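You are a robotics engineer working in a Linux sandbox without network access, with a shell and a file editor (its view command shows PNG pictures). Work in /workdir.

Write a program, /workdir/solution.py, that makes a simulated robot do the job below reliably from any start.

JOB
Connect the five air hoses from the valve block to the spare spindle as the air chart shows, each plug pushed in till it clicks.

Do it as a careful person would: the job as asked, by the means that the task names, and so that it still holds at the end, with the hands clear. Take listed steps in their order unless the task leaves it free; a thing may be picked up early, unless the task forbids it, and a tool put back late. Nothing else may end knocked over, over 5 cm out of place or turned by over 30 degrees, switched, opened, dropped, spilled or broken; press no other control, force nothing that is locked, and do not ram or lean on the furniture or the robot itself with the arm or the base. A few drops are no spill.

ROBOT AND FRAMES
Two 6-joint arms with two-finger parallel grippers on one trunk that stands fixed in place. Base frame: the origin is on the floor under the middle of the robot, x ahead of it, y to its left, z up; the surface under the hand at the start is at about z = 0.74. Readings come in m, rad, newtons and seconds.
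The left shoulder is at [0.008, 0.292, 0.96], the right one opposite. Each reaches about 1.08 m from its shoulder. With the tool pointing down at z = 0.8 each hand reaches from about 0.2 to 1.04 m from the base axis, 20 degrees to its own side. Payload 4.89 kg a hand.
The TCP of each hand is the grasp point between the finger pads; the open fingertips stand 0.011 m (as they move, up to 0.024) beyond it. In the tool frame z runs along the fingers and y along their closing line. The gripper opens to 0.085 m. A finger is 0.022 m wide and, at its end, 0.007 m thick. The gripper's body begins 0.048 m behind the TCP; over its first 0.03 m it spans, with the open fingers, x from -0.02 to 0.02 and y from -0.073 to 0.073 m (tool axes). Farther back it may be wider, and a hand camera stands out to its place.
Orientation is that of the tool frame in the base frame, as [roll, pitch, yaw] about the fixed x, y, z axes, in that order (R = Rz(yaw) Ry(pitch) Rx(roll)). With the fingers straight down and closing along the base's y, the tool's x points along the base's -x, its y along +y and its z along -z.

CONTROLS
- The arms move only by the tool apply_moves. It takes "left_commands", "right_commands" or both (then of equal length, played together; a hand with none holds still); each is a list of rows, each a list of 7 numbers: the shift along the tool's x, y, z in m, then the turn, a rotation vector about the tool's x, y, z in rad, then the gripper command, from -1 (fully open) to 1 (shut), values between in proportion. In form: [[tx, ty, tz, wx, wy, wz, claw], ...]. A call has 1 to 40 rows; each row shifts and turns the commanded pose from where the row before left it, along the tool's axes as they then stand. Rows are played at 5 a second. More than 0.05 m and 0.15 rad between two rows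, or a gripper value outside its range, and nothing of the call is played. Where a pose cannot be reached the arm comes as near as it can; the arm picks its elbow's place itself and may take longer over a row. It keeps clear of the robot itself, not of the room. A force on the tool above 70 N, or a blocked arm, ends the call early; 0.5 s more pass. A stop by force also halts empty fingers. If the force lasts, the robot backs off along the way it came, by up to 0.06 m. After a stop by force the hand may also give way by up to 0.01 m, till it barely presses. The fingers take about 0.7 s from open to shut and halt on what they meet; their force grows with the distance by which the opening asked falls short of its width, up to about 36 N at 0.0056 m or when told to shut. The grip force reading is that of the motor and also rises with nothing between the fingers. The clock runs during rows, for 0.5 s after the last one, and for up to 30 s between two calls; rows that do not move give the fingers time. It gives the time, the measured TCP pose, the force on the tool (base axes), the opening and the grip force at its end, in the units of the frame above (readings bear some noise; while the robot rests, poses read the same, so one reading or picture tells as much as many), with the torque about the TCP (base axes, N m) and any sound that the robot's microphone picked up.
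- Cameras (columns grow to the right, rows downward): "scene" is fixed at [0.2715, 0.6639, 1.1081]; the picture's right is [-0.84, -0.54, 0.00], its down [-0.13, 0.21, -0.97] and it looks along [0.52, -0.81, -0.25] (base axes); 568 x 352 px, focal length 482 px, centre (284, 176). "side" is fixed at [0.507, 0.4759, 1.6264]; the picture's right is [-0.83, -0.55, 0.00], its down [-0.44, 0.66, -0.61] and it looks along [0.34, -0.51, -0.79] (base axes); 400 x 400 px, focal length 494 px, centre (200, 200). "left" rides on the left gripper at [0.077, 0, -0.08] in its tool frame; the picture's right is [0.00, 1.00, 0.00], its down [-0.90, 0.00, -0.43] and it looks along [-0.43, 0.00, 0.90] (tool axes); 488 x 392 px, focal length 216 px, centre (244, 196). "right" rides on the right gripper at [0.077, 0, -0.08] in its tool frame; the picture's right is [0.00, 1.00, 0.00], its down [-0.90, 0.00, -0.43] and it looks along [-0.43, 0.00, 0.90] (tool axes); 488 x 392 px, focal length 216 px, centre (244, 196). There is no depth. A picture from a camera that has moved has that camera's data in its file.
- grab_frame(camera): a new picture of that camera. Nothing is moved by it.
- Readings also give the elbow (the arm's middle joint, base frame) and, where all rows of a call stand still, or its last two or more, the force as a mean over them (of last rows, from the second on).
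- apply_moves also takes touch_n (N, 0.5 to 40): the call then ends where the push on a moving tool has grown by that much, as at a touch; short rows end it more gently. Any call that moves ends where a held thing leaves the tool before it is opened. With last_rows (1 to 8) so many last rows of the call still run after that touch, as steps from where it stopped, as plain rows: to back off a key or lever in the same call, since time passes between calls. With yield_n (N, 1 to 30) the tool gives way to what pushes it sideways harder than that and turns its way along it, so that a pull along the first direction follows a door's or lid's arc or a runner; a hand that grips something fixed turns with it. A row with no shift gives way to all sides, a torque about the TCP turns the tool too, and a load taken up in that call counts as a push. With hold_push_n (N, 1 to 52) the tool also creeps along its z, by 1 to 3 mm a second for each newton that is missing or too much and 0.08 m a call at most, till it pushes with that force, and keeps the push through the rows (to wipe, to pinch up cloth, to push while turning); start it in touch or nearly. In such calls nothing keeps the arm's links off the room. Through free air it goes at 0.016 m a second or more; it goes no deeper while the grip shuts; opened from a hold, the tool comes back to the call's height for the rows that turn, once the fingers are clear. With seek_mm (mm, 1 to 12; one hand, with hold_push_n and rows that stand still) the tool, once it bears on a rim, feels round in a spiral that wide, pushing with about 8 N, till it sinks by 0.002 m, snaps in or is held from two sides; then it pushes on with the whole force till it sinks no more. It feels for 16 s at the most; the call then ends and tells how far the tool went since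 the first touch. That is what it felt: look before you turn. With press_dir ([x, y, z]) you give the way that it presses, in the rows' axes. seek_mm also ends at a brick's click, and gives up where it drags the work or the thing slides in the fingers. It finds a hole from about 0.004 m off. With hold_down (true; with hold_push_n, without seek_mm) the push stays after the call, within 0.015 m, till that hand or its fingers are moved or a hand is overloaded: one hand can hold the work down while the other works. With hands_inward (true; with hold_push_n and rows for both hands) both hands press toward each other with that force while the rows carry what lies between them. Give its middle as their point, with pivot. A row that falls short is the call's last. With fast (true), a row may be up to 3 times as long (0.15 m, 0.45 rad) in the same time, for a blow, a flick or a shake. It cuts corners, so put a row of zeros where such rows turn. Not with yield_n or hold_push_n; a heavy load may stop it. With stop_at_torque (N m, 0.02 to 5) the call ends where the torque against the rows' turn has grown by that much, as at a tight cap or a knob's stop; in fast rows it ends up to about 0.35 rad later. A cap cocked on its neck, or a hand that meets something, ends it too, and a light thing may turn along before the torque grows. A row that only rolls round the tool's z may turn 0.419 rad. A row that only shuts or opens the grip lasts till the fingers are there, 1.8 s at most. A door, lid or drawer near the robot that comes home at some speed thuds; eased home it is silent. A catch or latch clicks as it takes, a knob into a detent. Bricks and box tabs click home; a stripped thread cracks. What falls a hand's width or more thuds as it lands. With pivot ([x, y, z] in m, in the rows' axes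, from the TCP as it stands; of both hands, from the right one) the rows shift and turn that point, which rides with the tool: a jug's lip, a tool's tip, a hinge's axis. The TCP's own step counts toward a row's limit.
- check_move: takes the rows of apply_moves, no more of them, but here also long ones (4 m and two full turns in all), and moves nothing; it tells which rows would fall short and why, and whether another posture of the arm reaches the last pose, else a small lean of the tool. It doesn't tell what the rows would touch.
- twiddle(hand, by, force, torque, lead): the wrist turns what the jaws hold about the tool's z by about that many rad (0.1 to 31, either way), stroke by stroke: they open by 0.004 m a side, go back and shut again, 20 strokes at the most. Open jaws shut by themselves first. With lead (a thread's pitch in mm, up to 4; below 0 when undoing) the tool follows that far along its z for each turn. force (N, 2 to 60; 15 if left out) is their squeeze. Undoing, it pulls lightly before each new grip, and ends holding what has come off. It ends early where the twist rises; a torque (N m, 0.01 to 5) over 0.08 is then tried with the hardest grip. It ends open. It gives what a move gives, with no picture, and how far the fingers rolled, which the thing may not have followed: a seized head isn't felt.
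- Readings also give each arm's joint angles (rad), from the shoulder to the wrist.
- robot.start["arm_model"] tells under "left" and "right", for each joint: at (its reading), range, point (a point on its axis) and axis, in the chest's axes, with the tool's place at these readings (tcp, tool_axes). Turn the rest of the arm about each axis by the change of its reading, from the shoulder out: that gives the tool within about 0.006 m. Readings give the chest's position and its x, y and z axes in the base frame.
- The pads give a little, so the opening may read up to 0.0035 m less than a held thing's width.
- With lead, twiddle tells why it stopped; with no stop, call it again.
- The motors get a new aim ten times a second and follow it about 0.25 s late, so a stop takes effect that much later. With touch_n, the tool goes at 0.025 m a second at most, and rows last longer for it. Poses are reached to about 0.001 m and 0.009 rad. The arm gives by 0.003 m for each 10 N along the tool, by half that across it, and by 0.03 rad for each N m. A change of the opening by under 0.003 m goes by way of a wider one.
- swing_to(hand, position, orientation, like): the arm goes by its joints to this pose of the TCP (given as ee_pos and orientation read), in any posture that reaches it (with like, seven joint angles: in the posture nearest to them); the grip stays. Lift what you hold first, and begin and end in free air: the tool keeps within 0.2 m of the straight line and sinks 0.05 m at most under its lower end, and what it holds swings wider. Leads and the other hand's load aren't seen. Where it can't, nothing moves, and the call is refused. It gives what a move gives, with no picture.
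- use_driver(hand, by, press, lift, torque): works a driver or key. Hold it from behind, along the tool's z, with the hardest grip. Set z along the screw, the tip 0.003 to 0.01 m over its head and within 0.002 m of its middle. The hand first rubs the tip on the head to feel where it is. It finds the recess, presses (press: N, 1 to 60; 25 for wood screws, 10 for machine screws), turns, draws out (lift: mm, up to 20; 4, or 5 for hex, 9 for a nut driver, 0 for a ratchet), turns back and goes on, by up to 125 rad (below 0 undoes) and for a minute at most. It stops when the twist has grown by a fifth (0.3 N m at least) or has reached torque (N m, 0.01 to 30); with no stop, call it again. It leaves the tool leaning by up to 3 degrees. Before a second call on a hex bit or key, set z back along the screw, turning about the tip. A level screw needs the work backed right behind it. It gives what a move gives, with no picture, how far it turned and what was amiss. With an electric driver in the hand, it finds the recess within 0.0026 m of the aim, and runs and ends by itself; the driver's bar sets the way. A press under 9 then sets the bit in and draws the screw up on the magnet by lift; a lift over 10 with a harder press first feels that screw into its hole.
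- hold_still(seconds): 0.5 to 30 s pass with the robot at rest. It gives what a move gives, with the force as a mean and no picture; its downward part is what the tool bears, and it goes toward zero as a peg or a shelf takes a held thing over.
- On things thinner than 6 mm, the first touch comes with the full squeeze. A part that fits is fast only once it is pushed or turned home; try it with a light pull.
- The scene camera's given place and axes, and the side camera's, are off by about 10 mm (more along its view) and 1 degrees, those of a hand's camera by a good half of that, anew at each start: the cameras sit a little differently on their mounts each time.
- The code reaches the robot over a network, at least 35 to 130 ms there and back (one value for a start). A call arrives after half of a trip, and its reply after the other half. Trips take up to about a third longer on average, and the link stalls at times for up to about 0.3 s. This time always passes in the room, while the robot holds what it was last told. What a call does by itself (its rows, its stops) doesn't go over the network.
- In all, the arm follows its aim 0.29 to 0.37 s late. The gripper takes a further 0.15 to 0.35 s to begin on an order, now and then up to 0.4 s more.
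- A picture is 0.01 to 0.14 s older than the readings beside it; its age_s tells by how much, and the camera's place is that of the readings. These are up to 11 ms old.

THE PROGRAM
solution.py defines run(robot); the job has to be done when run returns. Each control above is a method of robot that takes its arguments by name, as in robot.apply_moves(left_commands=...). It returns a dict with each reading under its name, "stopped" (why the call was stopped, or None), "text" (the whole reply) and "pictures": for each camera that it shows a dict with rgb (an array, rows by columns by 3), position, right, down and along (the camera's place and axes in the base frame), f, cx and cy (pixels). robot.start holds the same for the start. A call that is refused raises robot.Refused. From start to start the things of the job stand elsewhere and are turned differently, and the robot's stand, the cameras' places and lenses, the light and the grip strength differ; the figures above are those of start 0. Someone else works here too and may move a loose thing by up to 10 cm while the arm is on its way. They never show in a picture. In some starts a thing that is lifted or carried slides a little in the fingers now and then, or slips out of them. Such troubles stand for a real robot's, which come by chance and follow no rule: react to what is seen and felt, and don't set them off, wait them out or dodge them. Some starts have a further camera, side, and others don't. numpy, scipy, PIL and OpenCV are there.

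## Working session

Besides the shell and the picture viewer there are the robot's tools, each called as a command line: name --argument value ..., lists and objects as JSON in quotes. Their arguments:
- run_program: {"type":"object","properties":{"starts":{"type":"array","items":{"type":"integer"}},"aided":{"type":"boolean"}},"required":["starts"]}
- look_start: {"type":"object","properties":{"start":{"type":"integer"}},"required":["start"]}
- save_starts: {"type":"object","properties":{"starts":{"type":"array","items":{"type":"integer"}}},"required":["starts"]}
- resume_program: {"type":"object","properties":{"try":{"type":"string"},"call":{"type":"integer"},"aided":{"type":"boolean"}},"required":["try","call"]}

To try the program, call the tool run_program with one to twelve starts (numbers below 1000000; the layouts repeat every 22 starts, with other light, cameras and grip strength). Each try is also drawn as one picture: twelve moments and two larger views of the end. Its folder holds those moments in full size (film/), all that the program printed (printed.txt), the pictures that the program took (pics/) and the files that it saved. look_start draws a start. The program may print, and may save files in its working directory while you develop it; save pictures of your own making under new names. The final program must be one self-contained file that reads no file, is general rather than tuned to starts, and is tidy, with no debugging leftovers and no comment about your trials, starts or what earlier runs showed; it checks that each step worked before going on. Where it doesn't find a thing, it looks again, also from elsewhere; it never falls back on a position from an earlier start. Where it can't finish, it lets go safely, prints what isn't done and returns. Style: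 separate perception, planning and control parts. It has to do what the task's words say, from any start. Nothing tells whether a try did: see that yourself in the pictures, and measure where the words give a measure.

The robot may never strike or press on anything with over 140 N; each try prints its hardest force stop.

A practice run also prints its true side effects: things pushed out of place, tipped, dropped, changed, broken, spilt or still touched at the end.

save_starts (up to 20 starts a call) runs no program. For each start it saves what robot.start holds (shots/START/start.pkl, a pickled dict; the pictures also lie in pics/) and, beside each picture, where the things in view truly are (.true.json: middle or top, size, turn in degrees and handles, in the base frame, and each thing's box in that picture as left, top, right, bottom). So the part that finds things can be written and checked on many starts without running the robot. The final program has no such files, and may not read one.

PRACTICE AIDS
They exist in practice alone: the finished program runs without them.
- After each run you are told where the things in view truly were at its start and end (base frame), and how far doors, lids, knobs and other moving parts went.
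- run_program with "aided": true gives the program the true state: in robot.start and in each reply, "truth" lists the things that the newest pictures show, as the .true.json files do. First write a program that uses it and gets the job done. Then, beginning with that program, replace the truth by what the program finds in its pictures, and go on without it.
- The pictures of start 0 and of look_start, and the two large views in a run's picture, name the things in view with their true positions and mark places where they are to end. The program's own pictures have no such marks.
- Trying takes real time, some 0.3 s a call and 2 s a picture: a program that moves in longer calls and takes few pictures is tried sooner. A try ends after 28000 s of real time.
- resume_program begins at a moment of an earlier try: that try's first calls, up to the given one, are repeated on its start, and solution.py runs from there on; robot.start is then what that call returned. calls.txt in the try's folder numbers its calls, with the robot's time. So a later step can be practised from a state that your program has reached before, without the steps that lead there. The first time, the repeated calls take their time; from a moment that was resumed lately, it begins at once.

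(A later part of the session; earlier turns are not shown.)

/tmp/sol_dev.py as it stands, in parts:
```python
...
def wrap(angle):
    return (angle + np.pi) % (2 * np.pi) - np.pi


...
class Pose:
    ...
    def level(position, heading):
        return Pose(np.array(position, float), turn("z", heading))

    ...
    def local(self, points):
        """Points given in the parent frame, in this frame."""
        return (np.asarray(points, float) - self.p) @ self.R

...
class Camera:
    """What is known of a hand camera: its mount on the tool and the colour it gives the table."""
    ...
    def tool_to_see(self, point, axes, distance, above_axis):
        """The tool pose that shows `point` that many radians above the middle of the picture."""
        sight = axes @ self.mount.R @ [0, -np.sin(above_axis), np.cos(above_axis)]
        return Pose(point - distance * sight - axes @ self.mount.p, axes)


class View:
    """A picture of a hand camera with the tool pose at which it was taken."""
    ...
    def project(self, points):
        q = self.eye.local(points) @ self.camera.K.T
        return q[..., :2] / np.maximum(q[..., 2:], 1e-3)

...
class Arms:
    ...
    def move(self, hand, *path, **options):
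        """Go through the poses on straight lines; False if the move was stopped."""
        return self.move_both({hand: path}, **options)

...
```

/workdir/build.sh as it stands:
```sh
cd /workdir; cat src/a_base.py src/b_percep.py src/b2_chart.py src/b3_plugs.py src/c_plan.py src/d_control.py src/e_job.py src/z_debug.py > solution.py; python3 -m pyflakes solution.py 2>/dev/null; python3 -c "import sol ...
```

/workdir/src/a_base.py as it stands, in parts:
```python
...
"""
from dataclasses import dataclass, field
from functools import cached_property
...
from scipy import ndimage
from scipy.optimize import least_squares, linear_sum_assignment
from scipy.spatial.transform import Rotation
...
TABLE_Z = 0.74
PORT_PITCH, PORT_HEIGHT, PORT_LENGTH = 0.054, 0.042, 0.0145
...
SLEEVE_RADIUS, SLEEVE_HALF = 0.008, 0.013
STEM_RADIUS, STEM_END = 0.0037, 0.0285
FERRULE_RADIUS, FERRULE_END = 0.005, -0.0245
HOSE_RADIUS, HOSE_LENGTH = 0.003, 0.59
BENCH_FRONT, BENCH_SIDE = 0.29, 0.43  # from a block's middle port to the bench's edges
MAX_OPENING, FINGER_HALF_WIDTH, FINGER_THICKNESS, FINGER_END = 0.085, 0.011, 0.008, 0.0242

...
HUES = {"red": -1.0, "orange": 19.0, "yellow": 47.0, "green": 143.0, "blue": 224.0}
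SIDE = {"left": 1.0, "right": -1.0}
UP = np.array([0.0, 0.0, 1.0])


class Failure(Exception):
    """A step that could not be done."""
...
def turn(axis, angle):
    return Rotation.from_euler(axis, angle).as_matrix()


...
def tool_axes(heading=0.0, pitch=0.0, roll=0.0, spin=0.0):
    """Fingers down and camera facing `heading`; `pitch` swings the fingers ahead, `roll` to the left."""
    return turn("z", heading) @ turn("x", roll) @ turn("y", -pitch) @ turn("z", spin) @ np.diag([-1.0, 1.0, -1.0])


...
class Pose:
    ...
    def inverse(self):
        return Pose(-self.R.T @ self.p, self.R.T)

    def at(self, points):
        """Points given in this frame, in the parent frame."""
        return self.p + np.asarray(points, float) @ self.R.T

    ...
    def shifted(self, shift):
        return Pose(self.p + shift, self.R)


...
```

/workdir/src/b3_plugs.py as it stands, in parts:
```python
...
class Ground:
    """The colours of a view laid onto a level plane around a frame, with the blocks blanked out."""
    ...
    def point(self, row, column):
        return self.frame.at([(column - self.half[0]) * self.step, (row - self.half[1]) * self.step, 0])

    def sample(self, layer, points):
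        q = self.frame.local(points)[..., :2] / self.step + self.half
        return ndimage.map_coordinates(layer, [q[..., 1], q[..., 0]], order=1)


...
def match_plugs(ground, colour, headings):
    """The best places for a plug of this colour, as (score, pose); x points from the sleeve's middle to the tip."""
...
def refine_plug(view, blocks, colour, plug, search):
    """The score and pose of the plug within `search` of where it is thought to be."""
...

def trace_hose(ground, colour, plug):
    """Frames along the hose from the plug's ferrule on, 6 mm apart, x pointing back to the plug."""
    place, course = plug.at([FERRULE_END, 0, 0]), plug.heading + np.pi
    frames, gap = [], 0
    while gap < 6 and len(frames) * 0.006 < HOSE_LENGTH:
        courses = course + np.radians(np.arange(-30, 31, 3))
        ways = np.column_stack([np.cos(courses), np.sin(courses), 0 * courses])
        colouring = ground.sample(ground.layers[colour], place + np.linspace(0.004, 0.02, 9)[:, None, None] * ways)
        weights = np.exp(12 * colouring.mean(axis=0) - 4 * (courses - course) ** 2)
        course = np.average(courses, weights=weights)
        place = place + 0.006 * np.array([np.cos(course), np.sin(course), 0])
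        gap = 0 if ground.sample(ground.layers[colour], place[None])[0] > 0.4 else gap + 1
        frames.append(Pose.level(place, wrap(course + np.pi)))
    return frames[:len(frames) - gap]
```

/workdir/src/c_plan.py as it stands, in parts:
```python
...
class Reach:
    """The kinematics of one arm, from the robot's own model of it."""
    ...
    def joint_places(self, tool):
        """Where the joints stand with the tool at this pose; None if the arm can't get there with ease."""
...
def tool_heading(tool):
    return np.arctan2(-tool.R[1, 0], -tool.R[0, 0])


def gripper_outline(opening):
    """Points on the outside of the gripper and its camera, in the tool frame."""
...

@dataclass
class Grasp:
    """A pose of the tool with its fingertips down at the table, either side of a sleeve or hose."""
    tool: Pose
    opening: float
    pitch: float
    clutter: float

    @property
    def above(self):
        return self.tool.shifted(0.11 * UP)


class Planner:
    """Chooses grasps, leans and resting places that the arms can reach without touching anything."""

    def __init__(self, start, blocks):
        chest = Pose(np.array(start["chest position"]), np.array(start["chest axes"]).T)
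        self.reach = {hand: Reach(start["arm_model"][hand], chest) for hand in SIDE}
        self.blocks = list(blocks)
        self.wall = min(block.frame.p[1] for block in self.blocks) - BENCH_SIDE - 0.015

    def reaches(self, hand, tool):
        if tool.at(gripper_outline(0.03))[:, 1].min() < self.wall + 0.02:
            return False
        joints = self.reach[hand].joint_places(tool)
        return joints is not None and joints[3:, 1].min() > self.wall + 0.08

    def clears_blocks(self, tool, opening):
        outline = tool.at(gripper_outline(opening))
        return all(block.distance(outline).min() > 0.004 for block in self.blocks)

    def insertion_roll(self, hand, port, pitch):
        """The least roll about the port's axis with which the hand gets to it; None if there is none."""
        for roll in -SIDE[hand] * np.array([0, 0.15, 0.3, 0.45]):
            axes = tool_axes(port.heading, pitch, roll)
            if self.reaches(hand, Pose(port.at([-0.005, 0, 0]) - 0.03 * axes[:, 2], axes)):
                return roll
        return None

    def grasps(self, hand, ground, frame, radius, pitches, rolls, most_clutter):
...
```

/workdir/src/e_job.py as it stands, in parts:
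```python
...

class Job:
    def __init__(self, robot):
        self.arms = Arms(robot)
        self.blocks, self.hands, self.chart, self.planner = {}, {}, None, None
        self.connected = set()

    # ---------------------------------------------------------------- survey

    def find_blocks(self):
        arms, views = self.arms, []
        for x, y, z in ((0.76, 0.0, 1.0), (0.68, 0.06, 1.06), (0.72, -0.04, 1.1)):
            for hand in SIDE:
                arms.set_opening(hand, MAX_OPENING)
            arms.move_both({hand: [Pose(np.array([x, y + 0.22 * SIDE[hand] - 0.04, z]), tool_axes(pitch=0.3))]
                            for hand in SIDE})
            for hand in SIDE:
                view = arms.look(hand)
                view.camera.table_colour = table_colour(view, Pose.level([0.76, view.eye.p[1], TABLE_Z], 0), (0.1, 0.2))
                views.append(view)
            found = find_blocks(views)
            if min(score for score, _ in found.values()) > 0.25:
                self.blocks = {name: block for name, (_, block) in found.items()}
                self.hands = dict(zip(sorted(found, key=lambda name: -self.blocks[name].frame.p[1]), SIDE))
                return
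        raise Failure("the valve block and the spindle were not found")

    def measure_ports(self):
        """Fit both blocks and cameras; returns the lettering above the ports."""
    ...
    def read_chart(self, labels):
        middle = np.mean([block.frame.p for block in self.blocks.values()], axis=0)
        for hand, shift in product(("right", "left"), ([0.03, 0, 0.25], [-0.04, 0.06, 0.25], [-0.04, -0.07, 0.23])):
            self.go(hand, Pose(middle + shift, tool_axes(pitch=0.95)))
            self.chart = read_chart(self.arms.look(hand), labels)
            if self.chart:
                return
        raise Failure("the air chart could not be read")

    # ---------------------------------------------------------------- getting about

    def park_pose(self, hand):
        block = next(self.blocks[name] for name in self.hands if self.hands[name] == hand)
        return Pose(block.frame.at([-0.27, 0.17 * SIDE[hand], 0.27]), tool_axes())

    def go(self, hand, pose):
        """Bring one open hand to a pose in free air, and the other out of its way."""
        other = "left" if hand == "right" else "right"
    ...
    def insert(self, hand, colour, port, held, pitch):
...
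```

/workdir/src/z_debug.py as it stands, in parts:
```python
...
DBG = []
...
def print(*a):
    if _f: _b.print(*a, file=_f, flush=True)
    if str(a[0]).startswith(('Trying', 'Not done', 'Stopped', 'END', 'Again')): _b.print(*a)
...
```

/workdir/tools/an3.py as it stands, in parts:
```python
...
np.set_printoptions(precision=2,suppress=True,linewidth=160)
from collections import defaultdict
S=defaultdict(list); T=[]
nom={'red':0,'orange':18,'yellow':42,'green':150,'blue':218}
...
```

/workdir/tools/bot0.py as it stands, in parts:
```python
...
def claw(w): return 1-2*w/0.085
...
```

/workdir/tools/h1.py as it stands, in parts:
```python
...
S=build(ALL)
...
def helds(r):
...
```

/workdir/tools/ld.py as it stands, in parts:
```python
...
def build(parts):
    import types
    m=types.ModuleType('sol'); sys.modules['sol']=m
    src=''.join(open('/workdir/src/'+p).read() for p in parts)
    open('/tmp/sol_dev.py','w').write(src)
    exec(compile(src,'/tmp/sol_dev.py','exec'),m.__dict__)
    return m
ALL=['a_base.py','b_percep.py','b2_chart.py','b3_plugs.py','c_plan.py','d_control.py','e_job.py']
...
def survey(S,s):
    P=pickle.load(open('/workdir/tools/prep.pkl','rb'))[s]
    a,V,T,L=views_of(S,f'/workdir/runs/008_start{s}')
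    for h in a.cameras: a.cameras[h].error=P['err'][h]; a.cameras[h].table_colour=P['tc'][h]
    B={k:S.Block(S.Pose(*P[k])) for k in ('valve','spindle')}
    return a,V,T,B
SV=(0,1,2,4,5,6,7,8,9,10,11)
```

```bash
cd /workdir && python3 - <<'EOF'
s=open('/workdir/src/b3_plugs.py').read()
i=s.index('def trace_hose')
s=s[:i]+'''def sleeve_shift(view, colour, plug):
    """How far along its axis a plug is from where it should be; None if no sleeve of this colour is there."""
    ground = Ground(view, [], plug, (0.04, SLEEVE_RADIUS + 0.001), 0.0005)
    x = (np.arange(ground.seen.shape[1]) - ground.half[0]) * ground.step
    widths = np.minimum(ground.layers[colour] + ground.brass, 1).sum(axis=0) * ground.step
    own = ndimage.uniform_filter1d(ground.layers[colour].mean(axis=0), int(0.014 / ground.step))
    inside = np.argmax(own - 5 * np.abs(x + 0.004))
    narrow = np.nonzero(widths[:inside] < 0.013)[0]
    if own[inside] < 0.55 or len(narrow) == 0:
        return None
    eye = plug.local(view.eye.p)
    return x[narrow[-1]] + SLEEVE_HALF + 0.0047 * abs((eye[0] + SLEEVE_HALF) / eye[2])


def trace_hose(ground, colour, place, course):
    """Frames along a hose from this place on, 6 mm apart, x pointing back."""
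    frames, gap = [], 0
    while gap < 6 and len(frames) * 0.006 < HOSE_LENGTH:
        courses = course + np.radians(np.arange(-30, 31, 3))
        ways = np.column_stack([np.cos(courses), np.sin(courses), 0 * courses])
        colouring = ground.sample(ground.layers[colour], place + np.linspace(0.004, 0.02, 9)[:, None, None] * ways)
        course = np.average(courses, weights=np.exp(12 * colouring.mean(axis=0) - 4 * (courses - course) ** 2))
        place = place + 0.006 * np.array([np.cos(course), np.sin(course), 0])
        gap = 0 if ground.sample(ground.layers[colour], place[None])[0] > 0.4 else gap + 1
        frames.append(Pose.level(place, wrap(course + np.pi)))
    return frames[:len(frames) - gap]


def hose_ends(ground, colour):
    """Where the longest piece of a hose in view is lost to sight, x pointing onward."""
    labels, count = ndimage.label(ground.layers[colour] > 0.5)
    if count == 0:
        return []
    piece = np.argwhere(labels == 1 + np.bincount(labels.ravel())[1:].argmax())
    seed = ground.point(*piece[len(piece) // 2])
    trails = sorted((trace_hose(ground, colour, seed, course) for course in np.arange(0, 2 * np.pi, np.pi / 4)), key=len)
    return [Pose.level(trail[-1].p, wrap(trail[-1].heading + np.pi)) for trail in trails[-4:] if len(trail) > 3]


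'''
open('/workdir/src/b3_plugs.py','w').write(s)
EOF
cat > tools/h2.py <<'EOF'
from h1 import *
E={}
for r in ('009_start5','009_start7','009_start9','009_start1'):
    out=[]
    for r,i,c,v,held,t,d in helds(r):
        pl=v.tool@held; e=pl.local(t['centre'])*1e3-[2,0,0]
        sh=[S.sleeve_shift(v,c,S.Pose(pl.at([-k,0,0]),pl.R)) for k in (0,0.008,-0.008)]
        wrong=[o for o in S.HUES if o!=c and S.sleeve_shift(v,o,pl) is not None]
        out.append(f"{c[0]} {' '.join('None' if x is None else '%.1f'%(x*1e3) for x in sh)} ({e[0]+0.7*e[2]:.1f}){wrong or ''}")
    print(r,' | '.join(out))
EOF
cd tools && python3 h2.py
```

```text
009_start5 o -0.7 7.0 -8.3 (-1.0) | g -0.6 7.0 -8.3 (-1.3) | y -0.7 7.0 -8.3 (-0.8)['blue'] | r -1.1 6.5 -8.8 (-1.1) | b 2.8 10.5 -4.8 (-0.9) | r -0.6 7.0 -8.1 (-1.1) | g -0.1 7.5 -7.6 (-0.5)['yellow'] | o -0.1 7.5 -7.7 (0.1) | y 0.4 8.0 -7.2 (-0.1)
009_start7 o -0.8 6.8 -8.4 (-1.2) | g -0.3 7.3 -8.0 (-1.4) | y -0.3 7.3 -8.0 (-0.2) | r -0.8 6.8 -8.5 (-1.5) | b 5.2 12.8 -2.4 (-0.4) | b 3.8 11.4 -3.8 (-1.3) | g 4.7 12.4 -2.9 (-0.2) | o -0.2 7.4 -7.9 (0.4)['yellow'] | o -0.2 7.4 -7.9 (0.5)['yellow'] | y -0.2 7.4 -7.8 (0.0)
009_start9 o -3.8 3.8 -11.4 (0.2) | g 4.7 12.3 -2.9 (-0.3)['yellow'] | y -0.3 7.3 -7.9 (0.5) | r -0.8 6.8 -8.4 (-0.6) | b 3.7 11.3 -3.9 (-0.4) | r -0.6 7.0 -8.2 (-0.2) | b 5.4 13.0 -2.2 (-0.7) | g 5.5 13.0 -2.1 (-1.0)['yellow'] | o -1.1 6.5 -8.6 (-0.2)['yellow'] | y 0.7 8.1 -6.7 (0.5)
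009_start1 o 0.2 7.8 -7.4 (0.2) | g 3.7 11.3 -4.0 (-2.3) | y 0.7 8.3 -7.0 (0.6) | r -0.4 7.3 -8.0 (-2.1) | b 3.7 11.3 -3.9 (-0.1) | r -0.8 6.8 -8.4 (-1.6) | b 3.8 11.4 -3.8 (-0.6)['yellow'] | g 4.2 11.8 -3.3 (0.1)['yellow'] | o -0.8 6.8 -8.3 (0.3)['yellow'] | y 0.3 7.9 -7.3 (0.9)
```

```bash
cd /workdir && python3 - <<'EOF'
s=open('/workdir/src/b3_plugs.py').read()
i=s.index('    ground = Ground(view, [], plug'); j=s.index('def trace_hose')
s=s[:i]+'''    ground = Ground(view, [], plug, (0.04, 0.007), 0.0005)
    x = (np.arange(ground.seen.shape[1]) - ground.half[0]) * ground.step
    flanks = ground.layers[colour][[0, 1, 2, 3, -4, -3, -2, -1]].mean(axis=0)
    sleeve = ndimage.uniform_filter1d(flanks, int(0.014 / ground.step))
    inside = np.argmax(sleeve - 10 * np.abs(x + 0.004))
    behind = np.nonzero(flanks[:inside] < 0.6 * sleeve[inside])[0]
    DBG.append(sleeve[inside])  # DEBUG
    if sleeve[inside] < 0.4 or len(behind) == 0:
        return None
    eye = plug.local(view.eye.p)
    return x[behind[-1]] + SLEEVE_HALF + 0.0047 * abs((eye[0] + SLEEVE_HALF) / eye[2])


'''+s[j:]
open('/workdir/src/b3_plugs.py','w').write(s)
EOF
cd tools && sed -i 's/^        sh=/        S.DBG=[]\n        sh=/; s/{wrong or /[{S.DBG[0]:.2f} {max(S.DBG[3:]):.2f}]{wrong or /; s/for x in sh)/for x in sh[:1])/' h2.py && python3 h2.py
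```

```text
009_start5 o -0.7 (-1.0)[1.00 0.90]['yellow', 'blue'] | g -1.1 (-1.3)[0.99 0.96]['yellow', 'blue'] | y -0.2 (-0.8)[1.00 0.94]['blue'] | r -1.1 (-1.1)[1.00 0.87]['yellow', 'blue'] | b -0.7 (-0.9)[0.99 0.52]['yellow'] | r -0.6 (-1.1)[1.00 0.88]['yellow'] | g -0.6 (-0.5)[1.00 0.81]['yellow'] | o -0.1 (0.1)[1.00 0.78]['yellow'] | y 0.9 (-0.1)[1.00 0.00]
009_start7 o -0.8 (-1.2)[0.99 0.96]['yellow', 'blue'] | g -0.3 (-1.4)[0.97 0.91]['yellow', 'blue'] | y 0.2 (-0.2)[0.96 0.62]['blue'] | r -0.8 (-1.5)[0.95 0.93]['yellow', 'blue'] | b -0.3 (-0.4)[0.96 0.96]['yellow'] | b -1.2 (-1.3)[1.00 0.92]['yellow'] | g -0.3 (-0.2)[0.99 0.85]['yellow'] | o -0.2 (0.4)[1.00 0.95]['yellow'] | o -0.2 (0.5)[1.00 0.88]['yellow'] | y -0.2 (0.0)[0.99 0.00]
009_start9 o -0.8 (0.2)[1.00 0.96]['yellow', 'blue'] | g -0.3 (-0.3)[1.00 0.86]['yellow', 'blue'] | y -0.3 (0.5)[1.00 0.91]['blue'] | r -0.3 (-0.6)[1.00 0.89]['yellow', 'blue'] | b -0.8 (-0.4)[0.99 0.95]['yellow'] | r -0.1 (-0.2)[1.00 0.84]['yellow'] | b -0.6 (-0.7)[1.00 0.96]['yellow'] | g -0.5 (-1.0)[0.99 0.77]['yellow'] | o -0.6 (-0.2)[1.00 0.92]['yellow'] | y 1.2 (0.5)[1.00 0.00]
009_start1 o 0.2 (0.2)[0.98 0.78]['yellow', 'blue'] | g -0.3 (-2.3)[0.96 0.92]['yellow', 'blue'] | y 0.7 (0.6)[0.94 0.91]['blue'] | r -0.4 (-2.1)[0.93 0.90]['yellow', 'blue'] | b -0.3 (-0.1)[0.95 0.82]['yellow'] | r -0.8 (-1.6)[0.93 0.00] | b -0.7 (-0.6)[0.97 0.63]['yellow'] | g -0.3 (0.1)[0.94 0.95]['yellow'] | o -0.8 (0.3)[0.97 0.79]['yellow'] | y 0.3 (0.9)[0.92 0.00]
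```

```bash
cd /workdir && python3 - <<'EOF'
s=open('/workdir/src/b3_plugs.py').read()
s=s.replace('''    inside = np.argmax(sleeve - 10 * np.abs(x + 0.004))
''','''    sleeve[np.abs(x + 0.006) > 0.016] = 0
    inside = np.argmax(sleeve - 10 * np.abs(x + 0.004))
''').replace('''    DBG.append(sleeve[inside])  # DEBUG
''','').replace("sleeve[inside] < 0.4 or","sleeve[inside] < 0.5 or")
s=s.replace('''def hose_ends(''','''def centre_on_hose(ground, colour, frame):
    """The frame shifted sideways onto the hose; None if the hose isn't there."""
    across = np.arange(-0.015, 0.015, 0.0005)
    points = frame.at([[[x, y, 0] for y in across] for x in (-0.005, 0, 0.005)])
    profile = ndimage.gaussian_filter1d(ground.sample(ground.layers[colour], points).mean(axis=0), 4, mode="constant")
    return Pose(frame.at([0, across[profile.argmax()], 0]), frame.R) if profile.max() > 0.4 else None


def hose_ends(''')
open('/workdir/src/b3_plugs.py','w').write(s)

s=open('/workdir/src/c_plan.py').read()
i=s.index('@dataclass\nclass Grasp')
s=s[:i]+'''@dataclass
class Hold:
    """A place on a sleeve or hose where it could be gripped; the hand would face along the frame's x."""
    frame: Pose
    radius: float
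    cost: float
    faces_tip: bool = False


@dataclass
class Grasp:
    """A pose of the tool with its fingertips down at the table, either side of a hold."""
    hold: Hold
    tool: Pose
    opening: float
    pitch: float
    cost: float
    fit_to_insert: bool

    @property
    def above(self):
        return self.tool.shifted(0.11 * UP)


@dataclass
class Insertion:
    """A plug in the fingers and the port that it goes into. Depths are those of its tip in the port."""
    port: Pose
    held: Pose

    def tool_at(self, depth):
        return self.port @ Pose.level([depth - STEM_END, 0, 0], 0) @ self.held.inverse()

    def depth(self, tool):
        return self.port.local((tool @ self.held).at([STEM_END, 0, 0]))[0]


def holds_on(plug, hose, table_z):
    """The holds on a plug's sleeve, if it is in sight, and along its hose."""
    def frame(place, heading, radius):
        return Pose.level([*place[:2], table_z + radius], wrap(heading))

    holds = []
    if plug:
        holds += [Hold(frame(plug.at([-GRIP_SETBACK, 0, 0]), plug.heading, SLEEVE_RADIUS), SLEEVE_RADIUS, 0.0, True),
                  Hold(frame(plug.p, plug.heading + np.pi, SLEEVE_RADIUS), SLEEVE_RADIUS, 0.01)]
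    for index, about in product(range(2, len(hose), 3), (0, np.pi)):
        holds.append(Hold(frame(hose[index].p, hose[index].heading + about, HOSE_RADIUS), HOSE_RADIUS,
                          0.04 + 0.004 * index + 0.002 * about))
    return holds


class Planner:
    """Chooses grasps, leans and resting places that the arms can reach without touching anything."""

    def __init__(self, start, blocks):
        chest = Pose(np.array(start["chest position"]), np.array(start["chest axes"]).T)
        self.reach = {hand: Reach(start["arm_model"][hand], chest) for hand in SIDE}
        self.blocks = list(blocks)
        self.wall = min(block.frame.p[1] for block in self.blocks) - BENCH_SIDE - 0.015

    def reaches(self, hand, tool):
        if tool.at(gripper_outline(0.03))[:, 1].min() < self.wall + 0.02:
            return False
        joints = self.reach[hand].joint_places(tool)
        return joints is not None and joints[3:, 1].min() > self.wall + 0.08

    def clears_blocks(self, tool, opening):
        outline = tool.at(gripper_outline(opening))
        return all(block.distance(outline).min() > 0.004 for block in self.blocks)

    def insertions(self, hand, port):
        """For each pitch of the hand that gets to the port, the insertion with the least roll about its axis."""
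        found = {}
        for pitch, roll in product((0, 0.15, 0.3), -SIDE[hand] * np.array([0, 0.15, 0.3, 0.45])):
            axes = tool_axes(pitch=pitch)
            held = Pose(axes.T @ [GRIP_SETBACK, 0, 0] + [0, 0, FINGER_END - 0.007], axes.T)
            insertion = Insertion(Pose(port.p, port.R @ turn("x", roll)), held)
            if pitch not in found and self.reaches(hand, insertion.tool_at(STEM_LENGTH + 0.008).shifted(0.02 * UP)):
                found[pitch] = insertion
        return found

    @staticmethod
    def grasps(ground, hold, insertion_pitches):
        """The ways to grip a hold. On a sleeve, a finger may come down on a hose beside it."""
        on_sleeve = hold.radius == SLEEVE_RADIUS
        for play in (0.012, 0.006):
            opening = 2 * hold.radius + play
            outer = opening / 2 + FINGER_THICKNESS
            prints = [[[x, side * y, 0] for x in np.linspace(-0.013, 0.013, 14)
                       for y in np.linspace(hold.radius + 0.0035, outer + 0.002, 7)] for side in (-1, 1)]
            clutter = ground.sample(ground.cluttered, hold.frame.at(prints)).mean(axis=1).max()
            cluttered = clutter > 0.03
            if cluttered and not on_sleeve:
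                continue
            leans = (product((0, 0.15, 0.3, -0.15), (0, -0.12, 0.12, -0.24, 0.24)) if on_sleeve
                     else [(0, 0), (0.15, 0), (-0.15, 0), (0, 0.1), (0, -0.1)])
            for pitch, roll in leans:
                axes = tool_axes(hold.frame.heading, pitch, roll)
                raised = outer * abs(np.sin(roll)) + FINGER_HALF_WIDTH * abs(np.sin(pitch))
                if raised < hold.radius - 0.001:
                    tool = Pose(hold.frame.p + ((hold.radius - raised) / -axes[2, 2] - FINGER_END) * axes[:, 2], axes)
                    fit = hold.faces_tip and not cluttered and raised < 0.004 and pitch in insertion_pitches
                    cost = (hold.cost - play + 0.1 * raised / hold.radius + (0 if fit else 0.08)
                            + cluttered * (0.1 + 0.1 * clutter))
                    yield Grasp(hold, tool, opening, pitch, cost, fit)

    def best_grasp(self, hand, ground, holds, insertion_pitches, tried=()):
        """The most promising grasp that can be reached, shunning the places `tried` in vain; or None."""
        def cost(grasp):
            return grasp.cost + 0.1 * sum(np.linalg.norm(grasp.hold.frame.p - place) < 0.015 for place in tried)

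        grasps = sorted((grasp for hold in holds for grasp in self.grasps(ground, hold, insertion_pitches)), key=cost)
        return next((grasp for grasp in grasps
                     if self.clears_blocks(grasp.tool, grasp.opening) and self.reaches(hand, grasp.above)), None)

    def resting_pose(self, hand, ground, colour, plug, grasp, block, anchor):
        """Where to set the tool down so that the plug it carries lies free in front of the block.

        `anchor` is where the hose's other end is fast, if it is.
        """
        others = ground.cluttered - ground.layers[colour] > 0.4
        room = ndimage.distance_transform_edt(~others & (ground.seen > 0.5)) * ground.step
        in_plug = plug.inverse() @ grasp.tool
        spots = block.frame.at(list(product(np.arange(-0.22, -0.06, 0.01), np.arange(-0.24, 0.245, 0.01), [0])))
        spots[:, 2] = plug.p[2]
        spots = spots[np.linalg.norm(spots - plug.p, axis=1) > 0.02]
        if anchor is not None:
            spots = spots[np.linalg.norm(spots - anchor, axis=1) < max(np.linalg.norm(plug.p - anchor), 0.45) + 0.01]
        near = np.linalg.norm(in_plug.p) < 0.08
        headings = np.clip(plug.heading, -1.9, 1.9) + np.linspace(-0.6, 0.6, 5) if near else [plug.heading]
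        options = []
        for heading in headings:
            way = turn("z", heading)[:, 0]
            free = np.min([ground.sample(room, spots + along * way) + extra
                           for along, extra in ((-0.045, 0.02), (-0.02, 0.005), (0, 0), (0.02, 0.008))], axis=0)
            costs = (np.linalg.norm(spots - plug.p, axis=1) + 0.05 * abs(heading - plug.heading)
                     + 12 * np.maximum(0.04 - free, 0))
            options += [(cost, spot, heading) for cost, spot in zip(costs, spots)]
        for _, spot, heading in sorted(options, key=lambda option: option[0])[:600:3]:
            tool = Pose.level(spot, heading) @ in_plug
            if (block.frame.local(tool.p)[0] > 0.04 - BENCH_FRONT and self.clears_blocks(tool, grasp.opening)
                    and abs(tool_heading(tool) - tool_heading(grasp.tool)) < 3
                    and self.reaches(hand, tool.shifted(0.06 * UP))
                    and self.reaches(hand, Pose(spot + 0.14 * UP, tool_axes(heading, 0.15)))):
                return tool
        return grasp.tool


'''
open('/workdir/src/c_plan.py','w').write(s)
s=open('/workdir/src/a_base.py').read()
s=s.replace("STEM_RADIUS, STEM_END = 0.0037, 0.0285","STEM_RADIUS, STEM_LENGTH, STEM_END = 0.0037, 0.0155, 0.0285")
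s=s.replace("MAX_OPENING, FINGER_HALF","GRIP_SETBACK = 0.0035  # behind the sleeve's middle, so that the pads stay off the port\nMAX_OPENING, FINGER_HALF").replace("islice, ","").replace("import dataclass, field","import dataclass, replace").replace("from scipy.optimize import least_squares, linear_sum_assignment","from scipy.optimize import least_squares")
open('/workdir/src/a_base.py','w').write(s)
EOF
cat > src/d_control.py <<'EOF'
# ======================================================================================
# Control
# ======================================================================================

class Arms:
    """Moves the two hands and takes their pictures."""

    def __init__(self, robot):
        self.robot, self.state = robot, robot.start
        self.claw = {hand: 1 - 2 * min(self.opening(hand) / MAX_OPENING, 1.0) for hand in SIDE}
        self.cameras = {hand: Camera(robot.start["pictures"][hand], self.pose(hand)) for hand in SIDE}
        self.clicks = 0

    def pose(self, hand):
        return Pose(np.array(self.state[hand + "_ee_pos"]),
                    Rotation.from_euler("xyz", self.state[hand + "_orientation"]).as_matrix())

    def opening(self, hand):
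        return self.state[hand + "_width"]

    def look(self, hand):
        picture = self.robot.grab_frame(camera=hand)["pictures"][hand]
        return View(picture["rgb"], self.pose(hand), self.cameras[hand])

    def set_opening(self, hand, width):
        """The fingers go to this opening with the next move."""
        self.claw[hand] = float(np.clip(1 - 2 * width / MAX_OPENING, -1, 1))

    def grip(self, hand, width):
        self.set_opening(hand, width)
        self.play({hand: [STILL]})

    def travel(self, hand, *path, **options):
        self.travel_both({hand: path}, **options)

    def travel_both(self, paths, step=0.045, settle=0):
        """Go through the poses on straight lines, in free air."""
        rows = {hand: self._rows(self.pose(hand), path, step) for hand, path in paths.items()}
        count = max(len(steps) for steps in rows.values()) + settle
        if not self.play({hand: steps + [STILL] * (count - len(steps)) for hand, steps in rows.items()}):
            raise Failure("a move was cut short")
        if any(np.linalg.norm(self.pose(hand).p - path[-1].p) > 0.015 for hand, path in paths.items()):
            raise Failure("a pose was not reached")

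    def probe(self, hand, *path, force, step=0.003):
        """Go slowly through the poses; True if something stopped the hand on the way."""
        return not self.play({hand: self._rows(self.pose(hand), path, step)}, touch_n=force)

    def play(self, rows, **options):
        """False if the rows were stopped."""
        for first in range(0, max(len(steps) for steps in rows.values()), 40):
            commands = {hand + "_commands": [row + [self.claw[hand]] for row in steps[first:first + 40]]
                        for hand, steps in rows.items()}
            try:
                self.state = self.robot.apply_moves(**commands, **options)
            except self.robot.Refused as refusal:
                raise Failure(f"a move was refused ({refusal})") from refusal
            self.clicks += any(line.startswith("heard") and ("snap" in line or "click" in line)
                               for line in self.state["text"].splitlines())
            if self.state["stopped"]:
                return False
        return True

    @staticmethod
    def _rows(pose, path, step):
        rows = []
        for goal in path:
            shift, rotation = goal.p - pose.p, Rotation.from_matrix(pose.R.T @ goal.R).as_rotvec()
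            count = int(max(np.linalg.norm(shift) / step, np.linalg.norm(rotation) / 0.14)) + 1
            for i in range(count):
                axes = pose.R @ Rotation.from_rotvec(rotation * i / count).as_matrix()
                rows.append((np.r_[axes.T @ shift, rotation] / count).tolist())
            pose = goal
        return rows


class Hand:
    """The skills of one hand with plugs."""

    def __init__(self, arms, name):
        self.arms, self.name = arms, name

    @property
    def pose(self):
        return self.arms.pose(self.name)

    @property
    def opening(self):
        return self.arms.opening(self.name)

    def close_on(self, grasp):
        """Go down from above till the fingertips touch, and shut them; returns how far they stayed above the table."""
        arms, tool = self.arms, grasp.tool
        arms.set_opening(self.name, grasp.opening)
        arms.travel(self.name, tool.shifted(0.05 * UP), step=0.02, settle=2)
        arms.probe(self.name, tool.shifted(0.025 * UP), tool.shifted(-0.004 * UP), force=4, step=0.005)
        short = self.pose.p[2] - tool.p[2]
        print("  short", round(short, 4))  # DEBUG
        if short > grasp.hold.radius + 0.004:
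            raise Failure("the fingers came down on something")
        arms.travel(self.name, tool.shifted((short + 0.0007) * UP))
        arms.grip(self.name, 0)
        if self.opening < 0.002:
            raise Failure("the fingers shut on nothing")
        return short

    def holds_sleeve(self):
        return abs(self.opening - 2 * SLEEVE_RADIUS + 0.0004) < 0.0015

    def let_go(self):
        """Open a little and draw the fingers up and away."""
        self.arms.grip(self.name, self.opening + 0.01 if self.arms.claw[self.name] == 1 else self.opening)
        clear = self.pose.shifted(-0.03 * self.pose.R[:, 2])
        self.arms.travel(self.name, clear, clear.shifted(max(TABLE_Z + 0.16 - clear.p[2], 0) * UP), step=0.015)

    def set_down(self, tool):
        """Lift what is held a little, bring it to the table at this pose of the tool, and let go."""
        height = max(self.pose.p[2] - tool.p[2], 0.04)
        raised = Pose(np.r_[self.pose.p[:2], tool.p[2] + height], self.pose.R)
        self.arms.probe(self.name, raised, tool.shifted(height * UP), force=12, step=0.01)
        if self.opening > 0.002:
            self.arms.probe(self.name, Pose(np.r_[self.pose.p[:2], tool.p[2] + 0.002], self.pose.R), force=4, step=0.006)
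        self.let_go()

    def push_home(self, insertion):
        """Push the held plug into the port till it clicks; True if it then stands a light pull."""
        arms, way, clicks = self.arms, insertion.port.R[:, 0], self.arms.clicks
        pressing = dict(hold_push_n=25, press_dir=insertion.held.R[:, 0].tolist())

        def loose():
            print("  depth", round(insertion.depth(self.pose), 4), arms.clicks != clicks, insertion.port.local((self.pose @ insertion.held).at([STEM_END, 0, 0])))  # DEBUG
            return arms.clicks == clicks and self.holds_sleeve()

        arms.probe(self.name, insertion.tool_at(STEM_LENGTH + 0.006), force=6)
        if loose() and insertion.depth(self.pose) > 0.006:
            arms.probe(self.name, self.pose.shifted(0.018 * way), force=24, step=0.002)
        if loose() and insertion.depth(self.pose) > -0.008:
            arms.play({self.name: [STILL] * 5}, seek_mm=7, **pressing)
        if loose() and insertion.depth(self.pose) > 0.002:
            rocking = [[0.0, 0.0, 0.0, 0.0, turning, 0.0] for turning in [0] * 2 + [0.03] * 4 + [-0.03] * 8 + [0.03] * 4]
            arms.play({self.name: rocking}, pivot=insertion.held.at([STEM_END - 0.005, 0, 0]).tolist(), **pressing)
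        loose()  # DEBUG
        if not self.holds_sleeve():
            return False
        holds = arms.probe(self.name, self.pose.shifted(-0.025 * way), force=5 if arms.clicks > clicks else 12, step=0.002)
        return holds and arms.clicks > clicks and self.holds_sleeve()


EOF
python3 - <<'EOF'
s=open('/workdir/src/a_base.py').read()
s=s.replace("UP = np.array([0.0, 0.0, 1.0])","UP = np.array([0.0, 0.0, 1.0])\nSTILL = [0.0] * 6")
open('/workdir/src/a_base.py','w').write(s)
s=open('/workdir/src/e_job.py').read()
s=s.replace("move_both","travel_both")
i=s.index('    # ---------------------------------------------------------------- getting about')
s=s[:i]+'''    # ---------------------------------------------------------------- getting about and looking

    def park_pose(self, hand):
        block = next(self.blocks[name] for name in self.hands if self.hands[name] == hand)
        return Pose(block.frame.at([-0.27, 0.17 * SIDE[hand], 0.27]), tool_axes())

    def park(self, hand):
        if np.linalg.norm(self.arms.pose(hand).p - self.park_pose(hand).p) > 0.02:
            self.arms.travel(hand, self.park_pose(hand))

    def go(self, hand, pose):
        """Bring one empty hand to a pose in free air, and the other out of its way."""
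        self.park("left" if hand == "right" else "right")
        self.arms.travel(hand, pose, settle=1)

    def look_down(self, hand, point, distance):
        self.arms.set_opening(hand, MAX_OPENING)
        self.go(hand, self.arms.cameras[hand].tool_to_see(point, tool_axes(pitch=-0.1), distance, 0.25))
        return self.arms.look(hand)

    def ground(self, view, middle, half_size, step, height):
        level = Pose.level([*middle[:2], self.blocks["valve"].table_z + height], 0)
        return Ground(view, self.blocks.values(), level, half_size, step)

    def port(self, name, colour):
        return self.blocks[name].port(self.chart[name][colour])

    def anchor(self, colour):
        """The middle of the hose's plug that is already seated, if one is."""
        return next((self.port(name, colour).at([-SLEEVE_HALF, 0, 0])
                     for name in self.blocks if (name, colour) in self.connected), None)

    def gaps(self, name, colours):
        """How far each of these plugs stands out of its port; None where it isn't in it."""
        gaps = dict.fromkeys(colours)
        for aside in (0.0, 0.06):
            view = self.look_down(self.hands[name], self.blocks[name].frame.at([-0.06, aside * SIDE[self.hands[name]], 0]), 0.26)
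            for colour in colours:
                shift = sleeve_shift(view, colour, self.port(name, colour) @ Pose.level([-SLEEVE_HALF, 0, 0], 0))
                if shift is not None and (gaps[colour] is None or -shift < gaps[colour]):
                    gaps[colour] = -shift
            print("  gaps", {c: g if g is None else round(g * 1e3, 1) for c, g in gaps.items()})  # DEBUG
            if all(gap is not None and gap < SEATED_GAP for gap in gaps.values()):
                break
        return gaps

    def find_plug(self, name, colour):
        """The loose end of the hose on this block's side: its pose, whether the plug is in sight, and the ground."""
        hand, block, anchor = self.hands[name], self.blocks[name], self.anchor(colour)
        midline = np.mean([other.frame.p[1] for other in self.blocks.values()])

        def outward(pose):
            return SIDE[hand] * (pose.p[1] - midline)

        def is_wanted(pose, view):
            if anchor is None:
                return outward(pose) > 0
            return np.linalg.norm(view.project(pose.p) - view.project(anchor)) > 25

        ends = []
        for ahead, aside, distance in ((-0.15, 0.11, 0.35), (-0.15, -0.06, 0.33), (-0.25, 0.16, 0.3)):
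            middle = block.frame.at([ahead, aside * SIDE[hand], -PORT_HEIGHT])
            view = self.look_down(hand, middle, distance)
            ground = self.ground(view, middle, (0.27, 0.38), 0.002, SLEEVE_RADIUS)
            plugs = [refine_plug(view, self.blocks.values(), colour, plug, 0.004)
                     for _, plug in match_plugs(ground, colour, np.radians(np.arange(0, 360, 15)))[:4]]
            print("  cand", [(round(float(score), 2), plug.p[:2].round(3).tolist(), round(float(plug.heading), 2)) for score, plug in plugs])  # DEBUG
            plugs = [(score, plug) for score, plug in plugs if score > PLUG_SCORE and is_wanted(plug, view)]
            if plugs:
                return max(plugs, key=lambda match: match[0])[1], True, ground
            ends = ends or [(end, False, ground) for end in hose_ends(ground, colour) if is_wanted(end, view)]
        if not ends:
            raise Failure(f"the {colour} hose's loose end was not seen")
        return max(ends, key=lambda end: outward(end[0]))

    # ---------------------------------------------------------------- one plug

    def aim(self, hand, colour, grasp, plug, pitches):
        """Look closely from above a grasp, and plan it anew; returns it with the plug's pose."""
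        self.go(hand, grasp.above)
        view, hold = self.arms.look(hand), grasp.hold
        ground = self.ground(view, hold.frame.p, (0.06, 0.06), 0.001, hold.radius)
        if hold.radius == SLEEVE_RADIUS:
            score, seen = refine_plug(view, self.blocks.values(), colour, plug, 0.02)
            print("  close", round(float(score), 2), plug.local(seen.p), round(wrap(seen.heading - plug.heading), 2))  # DEBUG
            unmoved = score > PLUG_SCORE and abs(wrap(seen.heading - plug.heading)) < 0.5
            frame, plug = seen @ plug.inverse() @ hold.frame if unmoved else None, seen
        else:
            frame = centre_on_hose(ground, colour, hold.frame)
        grasp = frame and self.planner.best_grasp(hand, ground, [replace(hold, frame=frame)], pitches)
        if not grasp:
            raise Failure(f"the {colour} hose does not lie as it seemed to")
        return grasp, plug

    def bring_to_port(self, hand, colour, insertion):
        """Carry the plug before its port, and check that it has stayed in its place in the fingers."""
        arms, before = self.arms, insertion.tool_at(-0.025)
        arms.travel(hand.name, hand.pose.shifted(0.09 * UP), step=0.02)
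        if hand.holds_sleeve():
            arms.travel(hand.name, before.shifted(0.05 * UP), before, insertion.tool_at(-0.012), step=0.025, settle=2)
        if not hand.holds_sleeve():
            raise Failure(f"the {colour} plug has slipped")
        shift = sleeve_shift(arms.look(hand.name), colour, hand.pose @ insertion.held)
        print("  HELD", insertion.held.p, shift if shift is None else round(shift * 1e3, 1), round(float(np.arcsin(insertion.held.R[2, 0])), 3))  # DEBUG
        if shift is None or abs(shift) > 0.004:
            raise Failure(f"the {colour} plug has slid in the fingers")
        arms.travel(hand.name, insertion.tool_at(-0.006), settle=1)

    def from_table(self, name, colour):
        """Take the plug from the table into its port, or, if it is hemmed in, to a free place. True once it's seated."""
        hand, port = Hand(self.arms, self.hands[name]), self.port(name, colour)
        insertions, tried = self.planner.insertions(hand.name, port), self.tried[name, colour]
        plug, in_sight, ground = self.find_plug(name, colour)
        hose = trace_hose(ground, colour, plug.at([FERRULE_END if in_sight else 0, 0, 0]), plug.heading + np.pi)
        holds = holds_on(plug if in_sight else None, hose, self.blocks[name].table_z)
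        grasp = self.planner.best_grasp(hand.name, ground, holds, insertions, tried)
        if not grasp:
            raise Failure(f"the {colour} hose can't be gripped as it lies")
        tried.append(grasp.hold.frame.p)
        grasp, plug = self.aim(hand.name, colour, grasp, plug, insertions)
        print("  grasp", grasp.tool.p, "heading", round(tool_heading(grasp.tool), 2), "pitch", grasp.pitch, "opening", grasp.opening, "cost", round(grasp.cost, 3), "fit", grasp.fit_to_insert)  # DEBUG
        insertion = None
        try:
            if hand.close_on(grasp) < 0.002 and grasp.fit_to_insert and hand.holds_sleeve():
                insertion = insertions[grasp.pitch]
                insertion.held.p = hand.pose.local(plug.p) * [1, 0, 1]
                self.bring_to_port(hand, colour, insertion)
                self.offered.add((name, colour))
                if hand.push_home(insertion):
                    return True
                raise Failure(f"the {colour} plug did not click in")
        except Failure as failure:
            print(f"Trying again: {failure}.")
        in_port = insertion and np.linalg.norm(hand.pose.p - insertion.tool_at(0.012).p) < 0.012
        if self.arms.claw[hand.name] == 1 and hand.opening > 0.002 and not in_port:
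            if insertion:
                self.arms.probe(hand.name, hand.pose.shifted(-0.02 * port.R[:, 0]), force=12, step=0.005)
            rest = self.planner.resting_pose(hand.name, ground, colour, plug, grasp, self.blocks[name], self.anchor(colour))
            print("  resting", rest.p, round(tool_heading(rest), 2))  # DEBUG
            hand.set_down(rest)
        return False

    def from_port(self, name, colour, gap):
        """Grip a plug that hangs in its port, and push it home. True once it's seated."""
        hand = Hand(self.arms, self.hands[name])
        insertion = next(iter(self.planner.insertions(hand.name, self.port(name, colour)).values()))
        tool = insertion.tool_at(STEM_LENGTH - gap)
        self.arms.set_opening(hand.name, 2 * SLEEVE_RADIUS + 0.012)
        self.go(hand.name, tool.shifted(-0.09 * tool.R[:, 2]))
        if self.arms.probe(hand.name, tool, force=4, step=0.005):
            raise Failure("the fingers came down on something")
        self.arms.grip(hand.name, 0)
        return hand.holds_sleeve() and hand.push_home(insertion)

    def attempt(self, name, colour):
        """One go at a plug, which ends with the hand empty and raised."""
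        try:
            gap = self.gaps(name, [colour])[colour] if (name, colour) in self.offered else None
            if gap is None:
                self.offered.discard((name, colour))
                seated = self.from_table(name, colour)
            else:
                seated = self.from_port(name, colour, gap) or gap < SEATED_GAP
            if seated:
                self.connected.add((name, colour))
        except Failure as failure:
            print(f"Trying again: {failure}.")
        self.clear(self.hands[name])

    def clear(self, hand):
        if self.arms.claw[hand] == 1 or self.arms.pose(hand).p[2] < TABLE_Z + 0.12:
            Hand(self.arms, hand).let_go()

    # ---------------------------------------------------------------- all plugs

    def connect_block(self, name):
        """From the inner port outward, so that no hose winds round another; a stubborn plug waits its turn."""
        waiting = sorted((colour for colour in HUES if (name, colour) not in self.connected),
                         key=lambda colour: -SIDE[self.hands[name]] * self.chart[name][colour])
        attempts = dict.fromkeys(waiting, 0)
        while waiting:
            colour = waiting.pop(0)
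            print("PLUG", name, colour, attempts[colour])  # DEBUG
            self.attempt(name, colour)
            attempts[colour] += 1
            if (name, colour) not in self.connected and attempts[colour] < ATTEMPTS:
                waiting.insert(0 if attempts[colour] % 4 else 1, colour)

    def inspect(self, name):
        for colour, gap in self.gaps(name, list(HUES)).items():
            if gap is None or gap > SEATED_GAP:
                self.connected.discard((name, colour))

    def run(self):
        self.find_blocks()
        labels = self.measure_ports()
        self.planner = Planner(self.arms.robot.start, self.blocks.values())
        self.read_chart(labels)
        for _ in range(3):
            for name in self.blocks:
                self.connect_block(name)
            for name in reversed(self.blocks):
                self.inspect(name)
            if len(self.connected) == 2 * len(HUES):
                break
        for hand in SIDE:
            self.park(hand)


def run(robot):
    job = Job(robot)
    try:
        job.run()
    except Failure as failure:
        print(f"Stopped: {failure}.")
    for name, colour in product(("valve", "spindle"), HUES):
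        if (name, colour) not in job.connected:
            print(f"Not done: the {colour} hose is not connected to the {name}.")
'''
s=s.replace("        self.connected = set()\n","        self.connected, self.offered, self.tried = set(), set(), defaultdict(list)\n")
s=s.replace("\n\n\nclass Job:","\nPLUG_SCORE, SEATED_GAP, ATTEMPTS = 0.6, 0.003, 12\n\n\nclass Job:")
open('/workdir/src/e_job.py','w').write(s)
s=open('/workdir/src/a_base.py').read()
s=s.replace("from dataclasses","from collections import defaultdict\nfrom dataclasses")
open('/workdir/src/a_base.py','w').write(s)
EOF
sh build.sh
cat > tools/p1.py <<'EOF'
from ld import *
S=build(ALL)
np.set_printoptions(precision=3,suppress=True,linewidth=200)
CH={'valve': {'blue': 0, 'red': 1, 'yellow': 2, 'green': 3, 'orange': 4}, 'spindle': {'blue': 1, 'red': 0, 'yellow': 4, 'green': 2, 'orange': 3}}
for s in SV:
    a,V,T,B=survey(S,s); P=S.Planner(a.robot.start,B.values())
    for i,n,h in ((24,'valve','left'),(23,'spindle','right')):
        v=V[i]; g=S.Ground(v,B.values(),S.Pose.level([0.75,v.eye.p[1],0.748],0),(0.25,0.42),0.002); out=[]
        for c in S.HUES:
            pl=max([m[1] for m in S.match_plugs(g,c,np.radians(np.arange(0,360,15))) if m[0]>0.6],key=lambda p:p.p[1]*S.SIDE[h]); sc,pl=S.refine_plug(v,B.values(),c,pl,0.004)
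            t0=time.time(); port=B[n].port(CH[n][c]); ins=P.insertions(h,port)
            hose=S.trace_hose(g,c,pl.at([S.FERRULE_END,0,0]),pl.heading+np.pi)
            G=P.best_grasp(h,g,S.holds_on(pl,hose,0.74),ins)
            e=max(S.hose_ends(g,c),key=lambda e:e.p[1]*S.SIDE[h]); de=np.linalg.norm(e.p-pl.p)
            if G and G.fit_to_insert: out.append(f"{c[0]} p{G.pitch}" + (f" END{de:.2f}" if de>0.04 else ''))
            else:
                R=G and P.resting_pose(h,g,c,pl,G,B[n],None)
                out.append(f"{c[0]} FREE {pl.p[:2]} cost{G and round(G.cost,2)} d{G and round(np.linalg.norm((G.tool.p-pl.p)[:2]),3)} {R and (R.p-G.tool.p)[:2]} {time.time()-t0:.1f}s")
        print(s,n[0],' | '.join(out))
EOF
python3 tools/p1.py
```

```text
0 v r p0 | o p0.15 | y p0 | g p0 | b FREE [0.68  0.084] cost0.19 d0.004 [-0.024  0.071] 0.2s
0 s r p0 | o p0 | y FREE [ 0.802 -0.392] cost0.16 d0.114 [-0.017 -0.082] 0.2s | g p0 | b p0
1 v r FREE [0.844 0.179] cost0.13 d0.06 [-0.021  0.052] 0.3s | o p0 | y p0 | g p0 | b p0
1 s r p0 | o p0 | y FREE [ 0.786 -0.343] cost0.12 d0.042 [0.005 0.011] 0.2s | g p0 | b FREE [ 0.85  -0.365] cost0.15 d0.009 [-0.124 -0.069] 0.3s
2 v r p0 | o p0 | y FREE [0.855 0.234] cost0.15 d0.007 [-0.099  0.071] 0.4s | g p0 | b p0
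2 s r FREE [ 0.856 -0.299] cost0.28 d0.292 [-0.08  -0.036] 0.4s | o p0 | y p0 | g p0 | b p0
4 v r p0 | o p0 | y FREE [0.864 0.267] cost0.25 d0.24 [-0.088  0.038] 0.5s | g p0 | b p0
4 s r FREE [ 0.694 -0.224] cost0.16 d0.096 [-0.038 -0.11 ] 0.2s | o FREE [ 0.718 -0.35 ] cost0.2 d0.004 [-0.053 -0.024] 0.3s | y p0 | g p0 | b FREE [ 0.656 -0.245] cost0.18 d0.132 [-0.001 -0.08 ] 0.2s
5 v r p0 | o p0 | y p0 | g p0 | b p0
5 s r p0 | o p0 | y p0 | g p0 | b FREE [ 0.688 -0.375] cost0.21 d0.004 [ 0.117 -0.01 ] 0.2s
6 v r p0 | o p0 | y p0 | g p0 | b FREE [0.685 0.275] cost0.12 d0.042 [-0.019  0.14 ] 0.2s
6 s r p0 | o p0 | y p0 | g p0 | b p0
7 v r p0 | o p0 | y p0 | g p0 | b p0
7 s r FREE [ 0.768 -0.315] cost0.19 d0.003 [0.038 0.04 ] 0.2s | o FREE [ 0.856 -0.339] cost0.31 d0.258 [-0.05  -0.036] 0.5s | y p0 | g p0 | b p0
8 v r p0 | o FREE [0.841 0.128] cost0.24 d0.006 [-0.035  0.066] 0.2s | y p0 | g p0 | b p0
8 s r FREE [ 0.844 -0.418] cost0.19 d0.078 [-0.048  0.003] 0.3s | o p0.15 | y p0 | g p0 | b p0
9 v r p0 | o p0 | y p0 | g p0 | b p0
9 s r p0 | o p0 | y FREE [ 0.861 -0.329] cost0.25 d0.24 [-0.055  0.005] 0.5s | g p0 | b p0
10 v r p0 | o p0 | y FREE [0.836 0.225] cost0.17 d0.043 [-0.031  0.   ] 0.3s | g p0 | b p0
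10 s r FREE [ 0.839 -0.276] cost0.13 d0.006 [-0.064  0.121] 0.3s | o p0 | y p0 | g p0 | b p0
11 v r FREE [0.831 0.202] cost0.23 d0.004 [-0.045  0.003] 0.2s | o FREE [0.716 0.325] cost0.14 d0.078 [-0.04   0.001] 0.2s | y p0 | g p0 | b p0
11 s r p0 | o p0 | y FREE [ 0.857 -0.28 ] cost0.3 d0.24 [-0.061  0.004] 0.2s | g p0 | b FREE [ 0.714 -0.224] cost0.12 d0.042 [-0.018 -0.061] 0.2s
```

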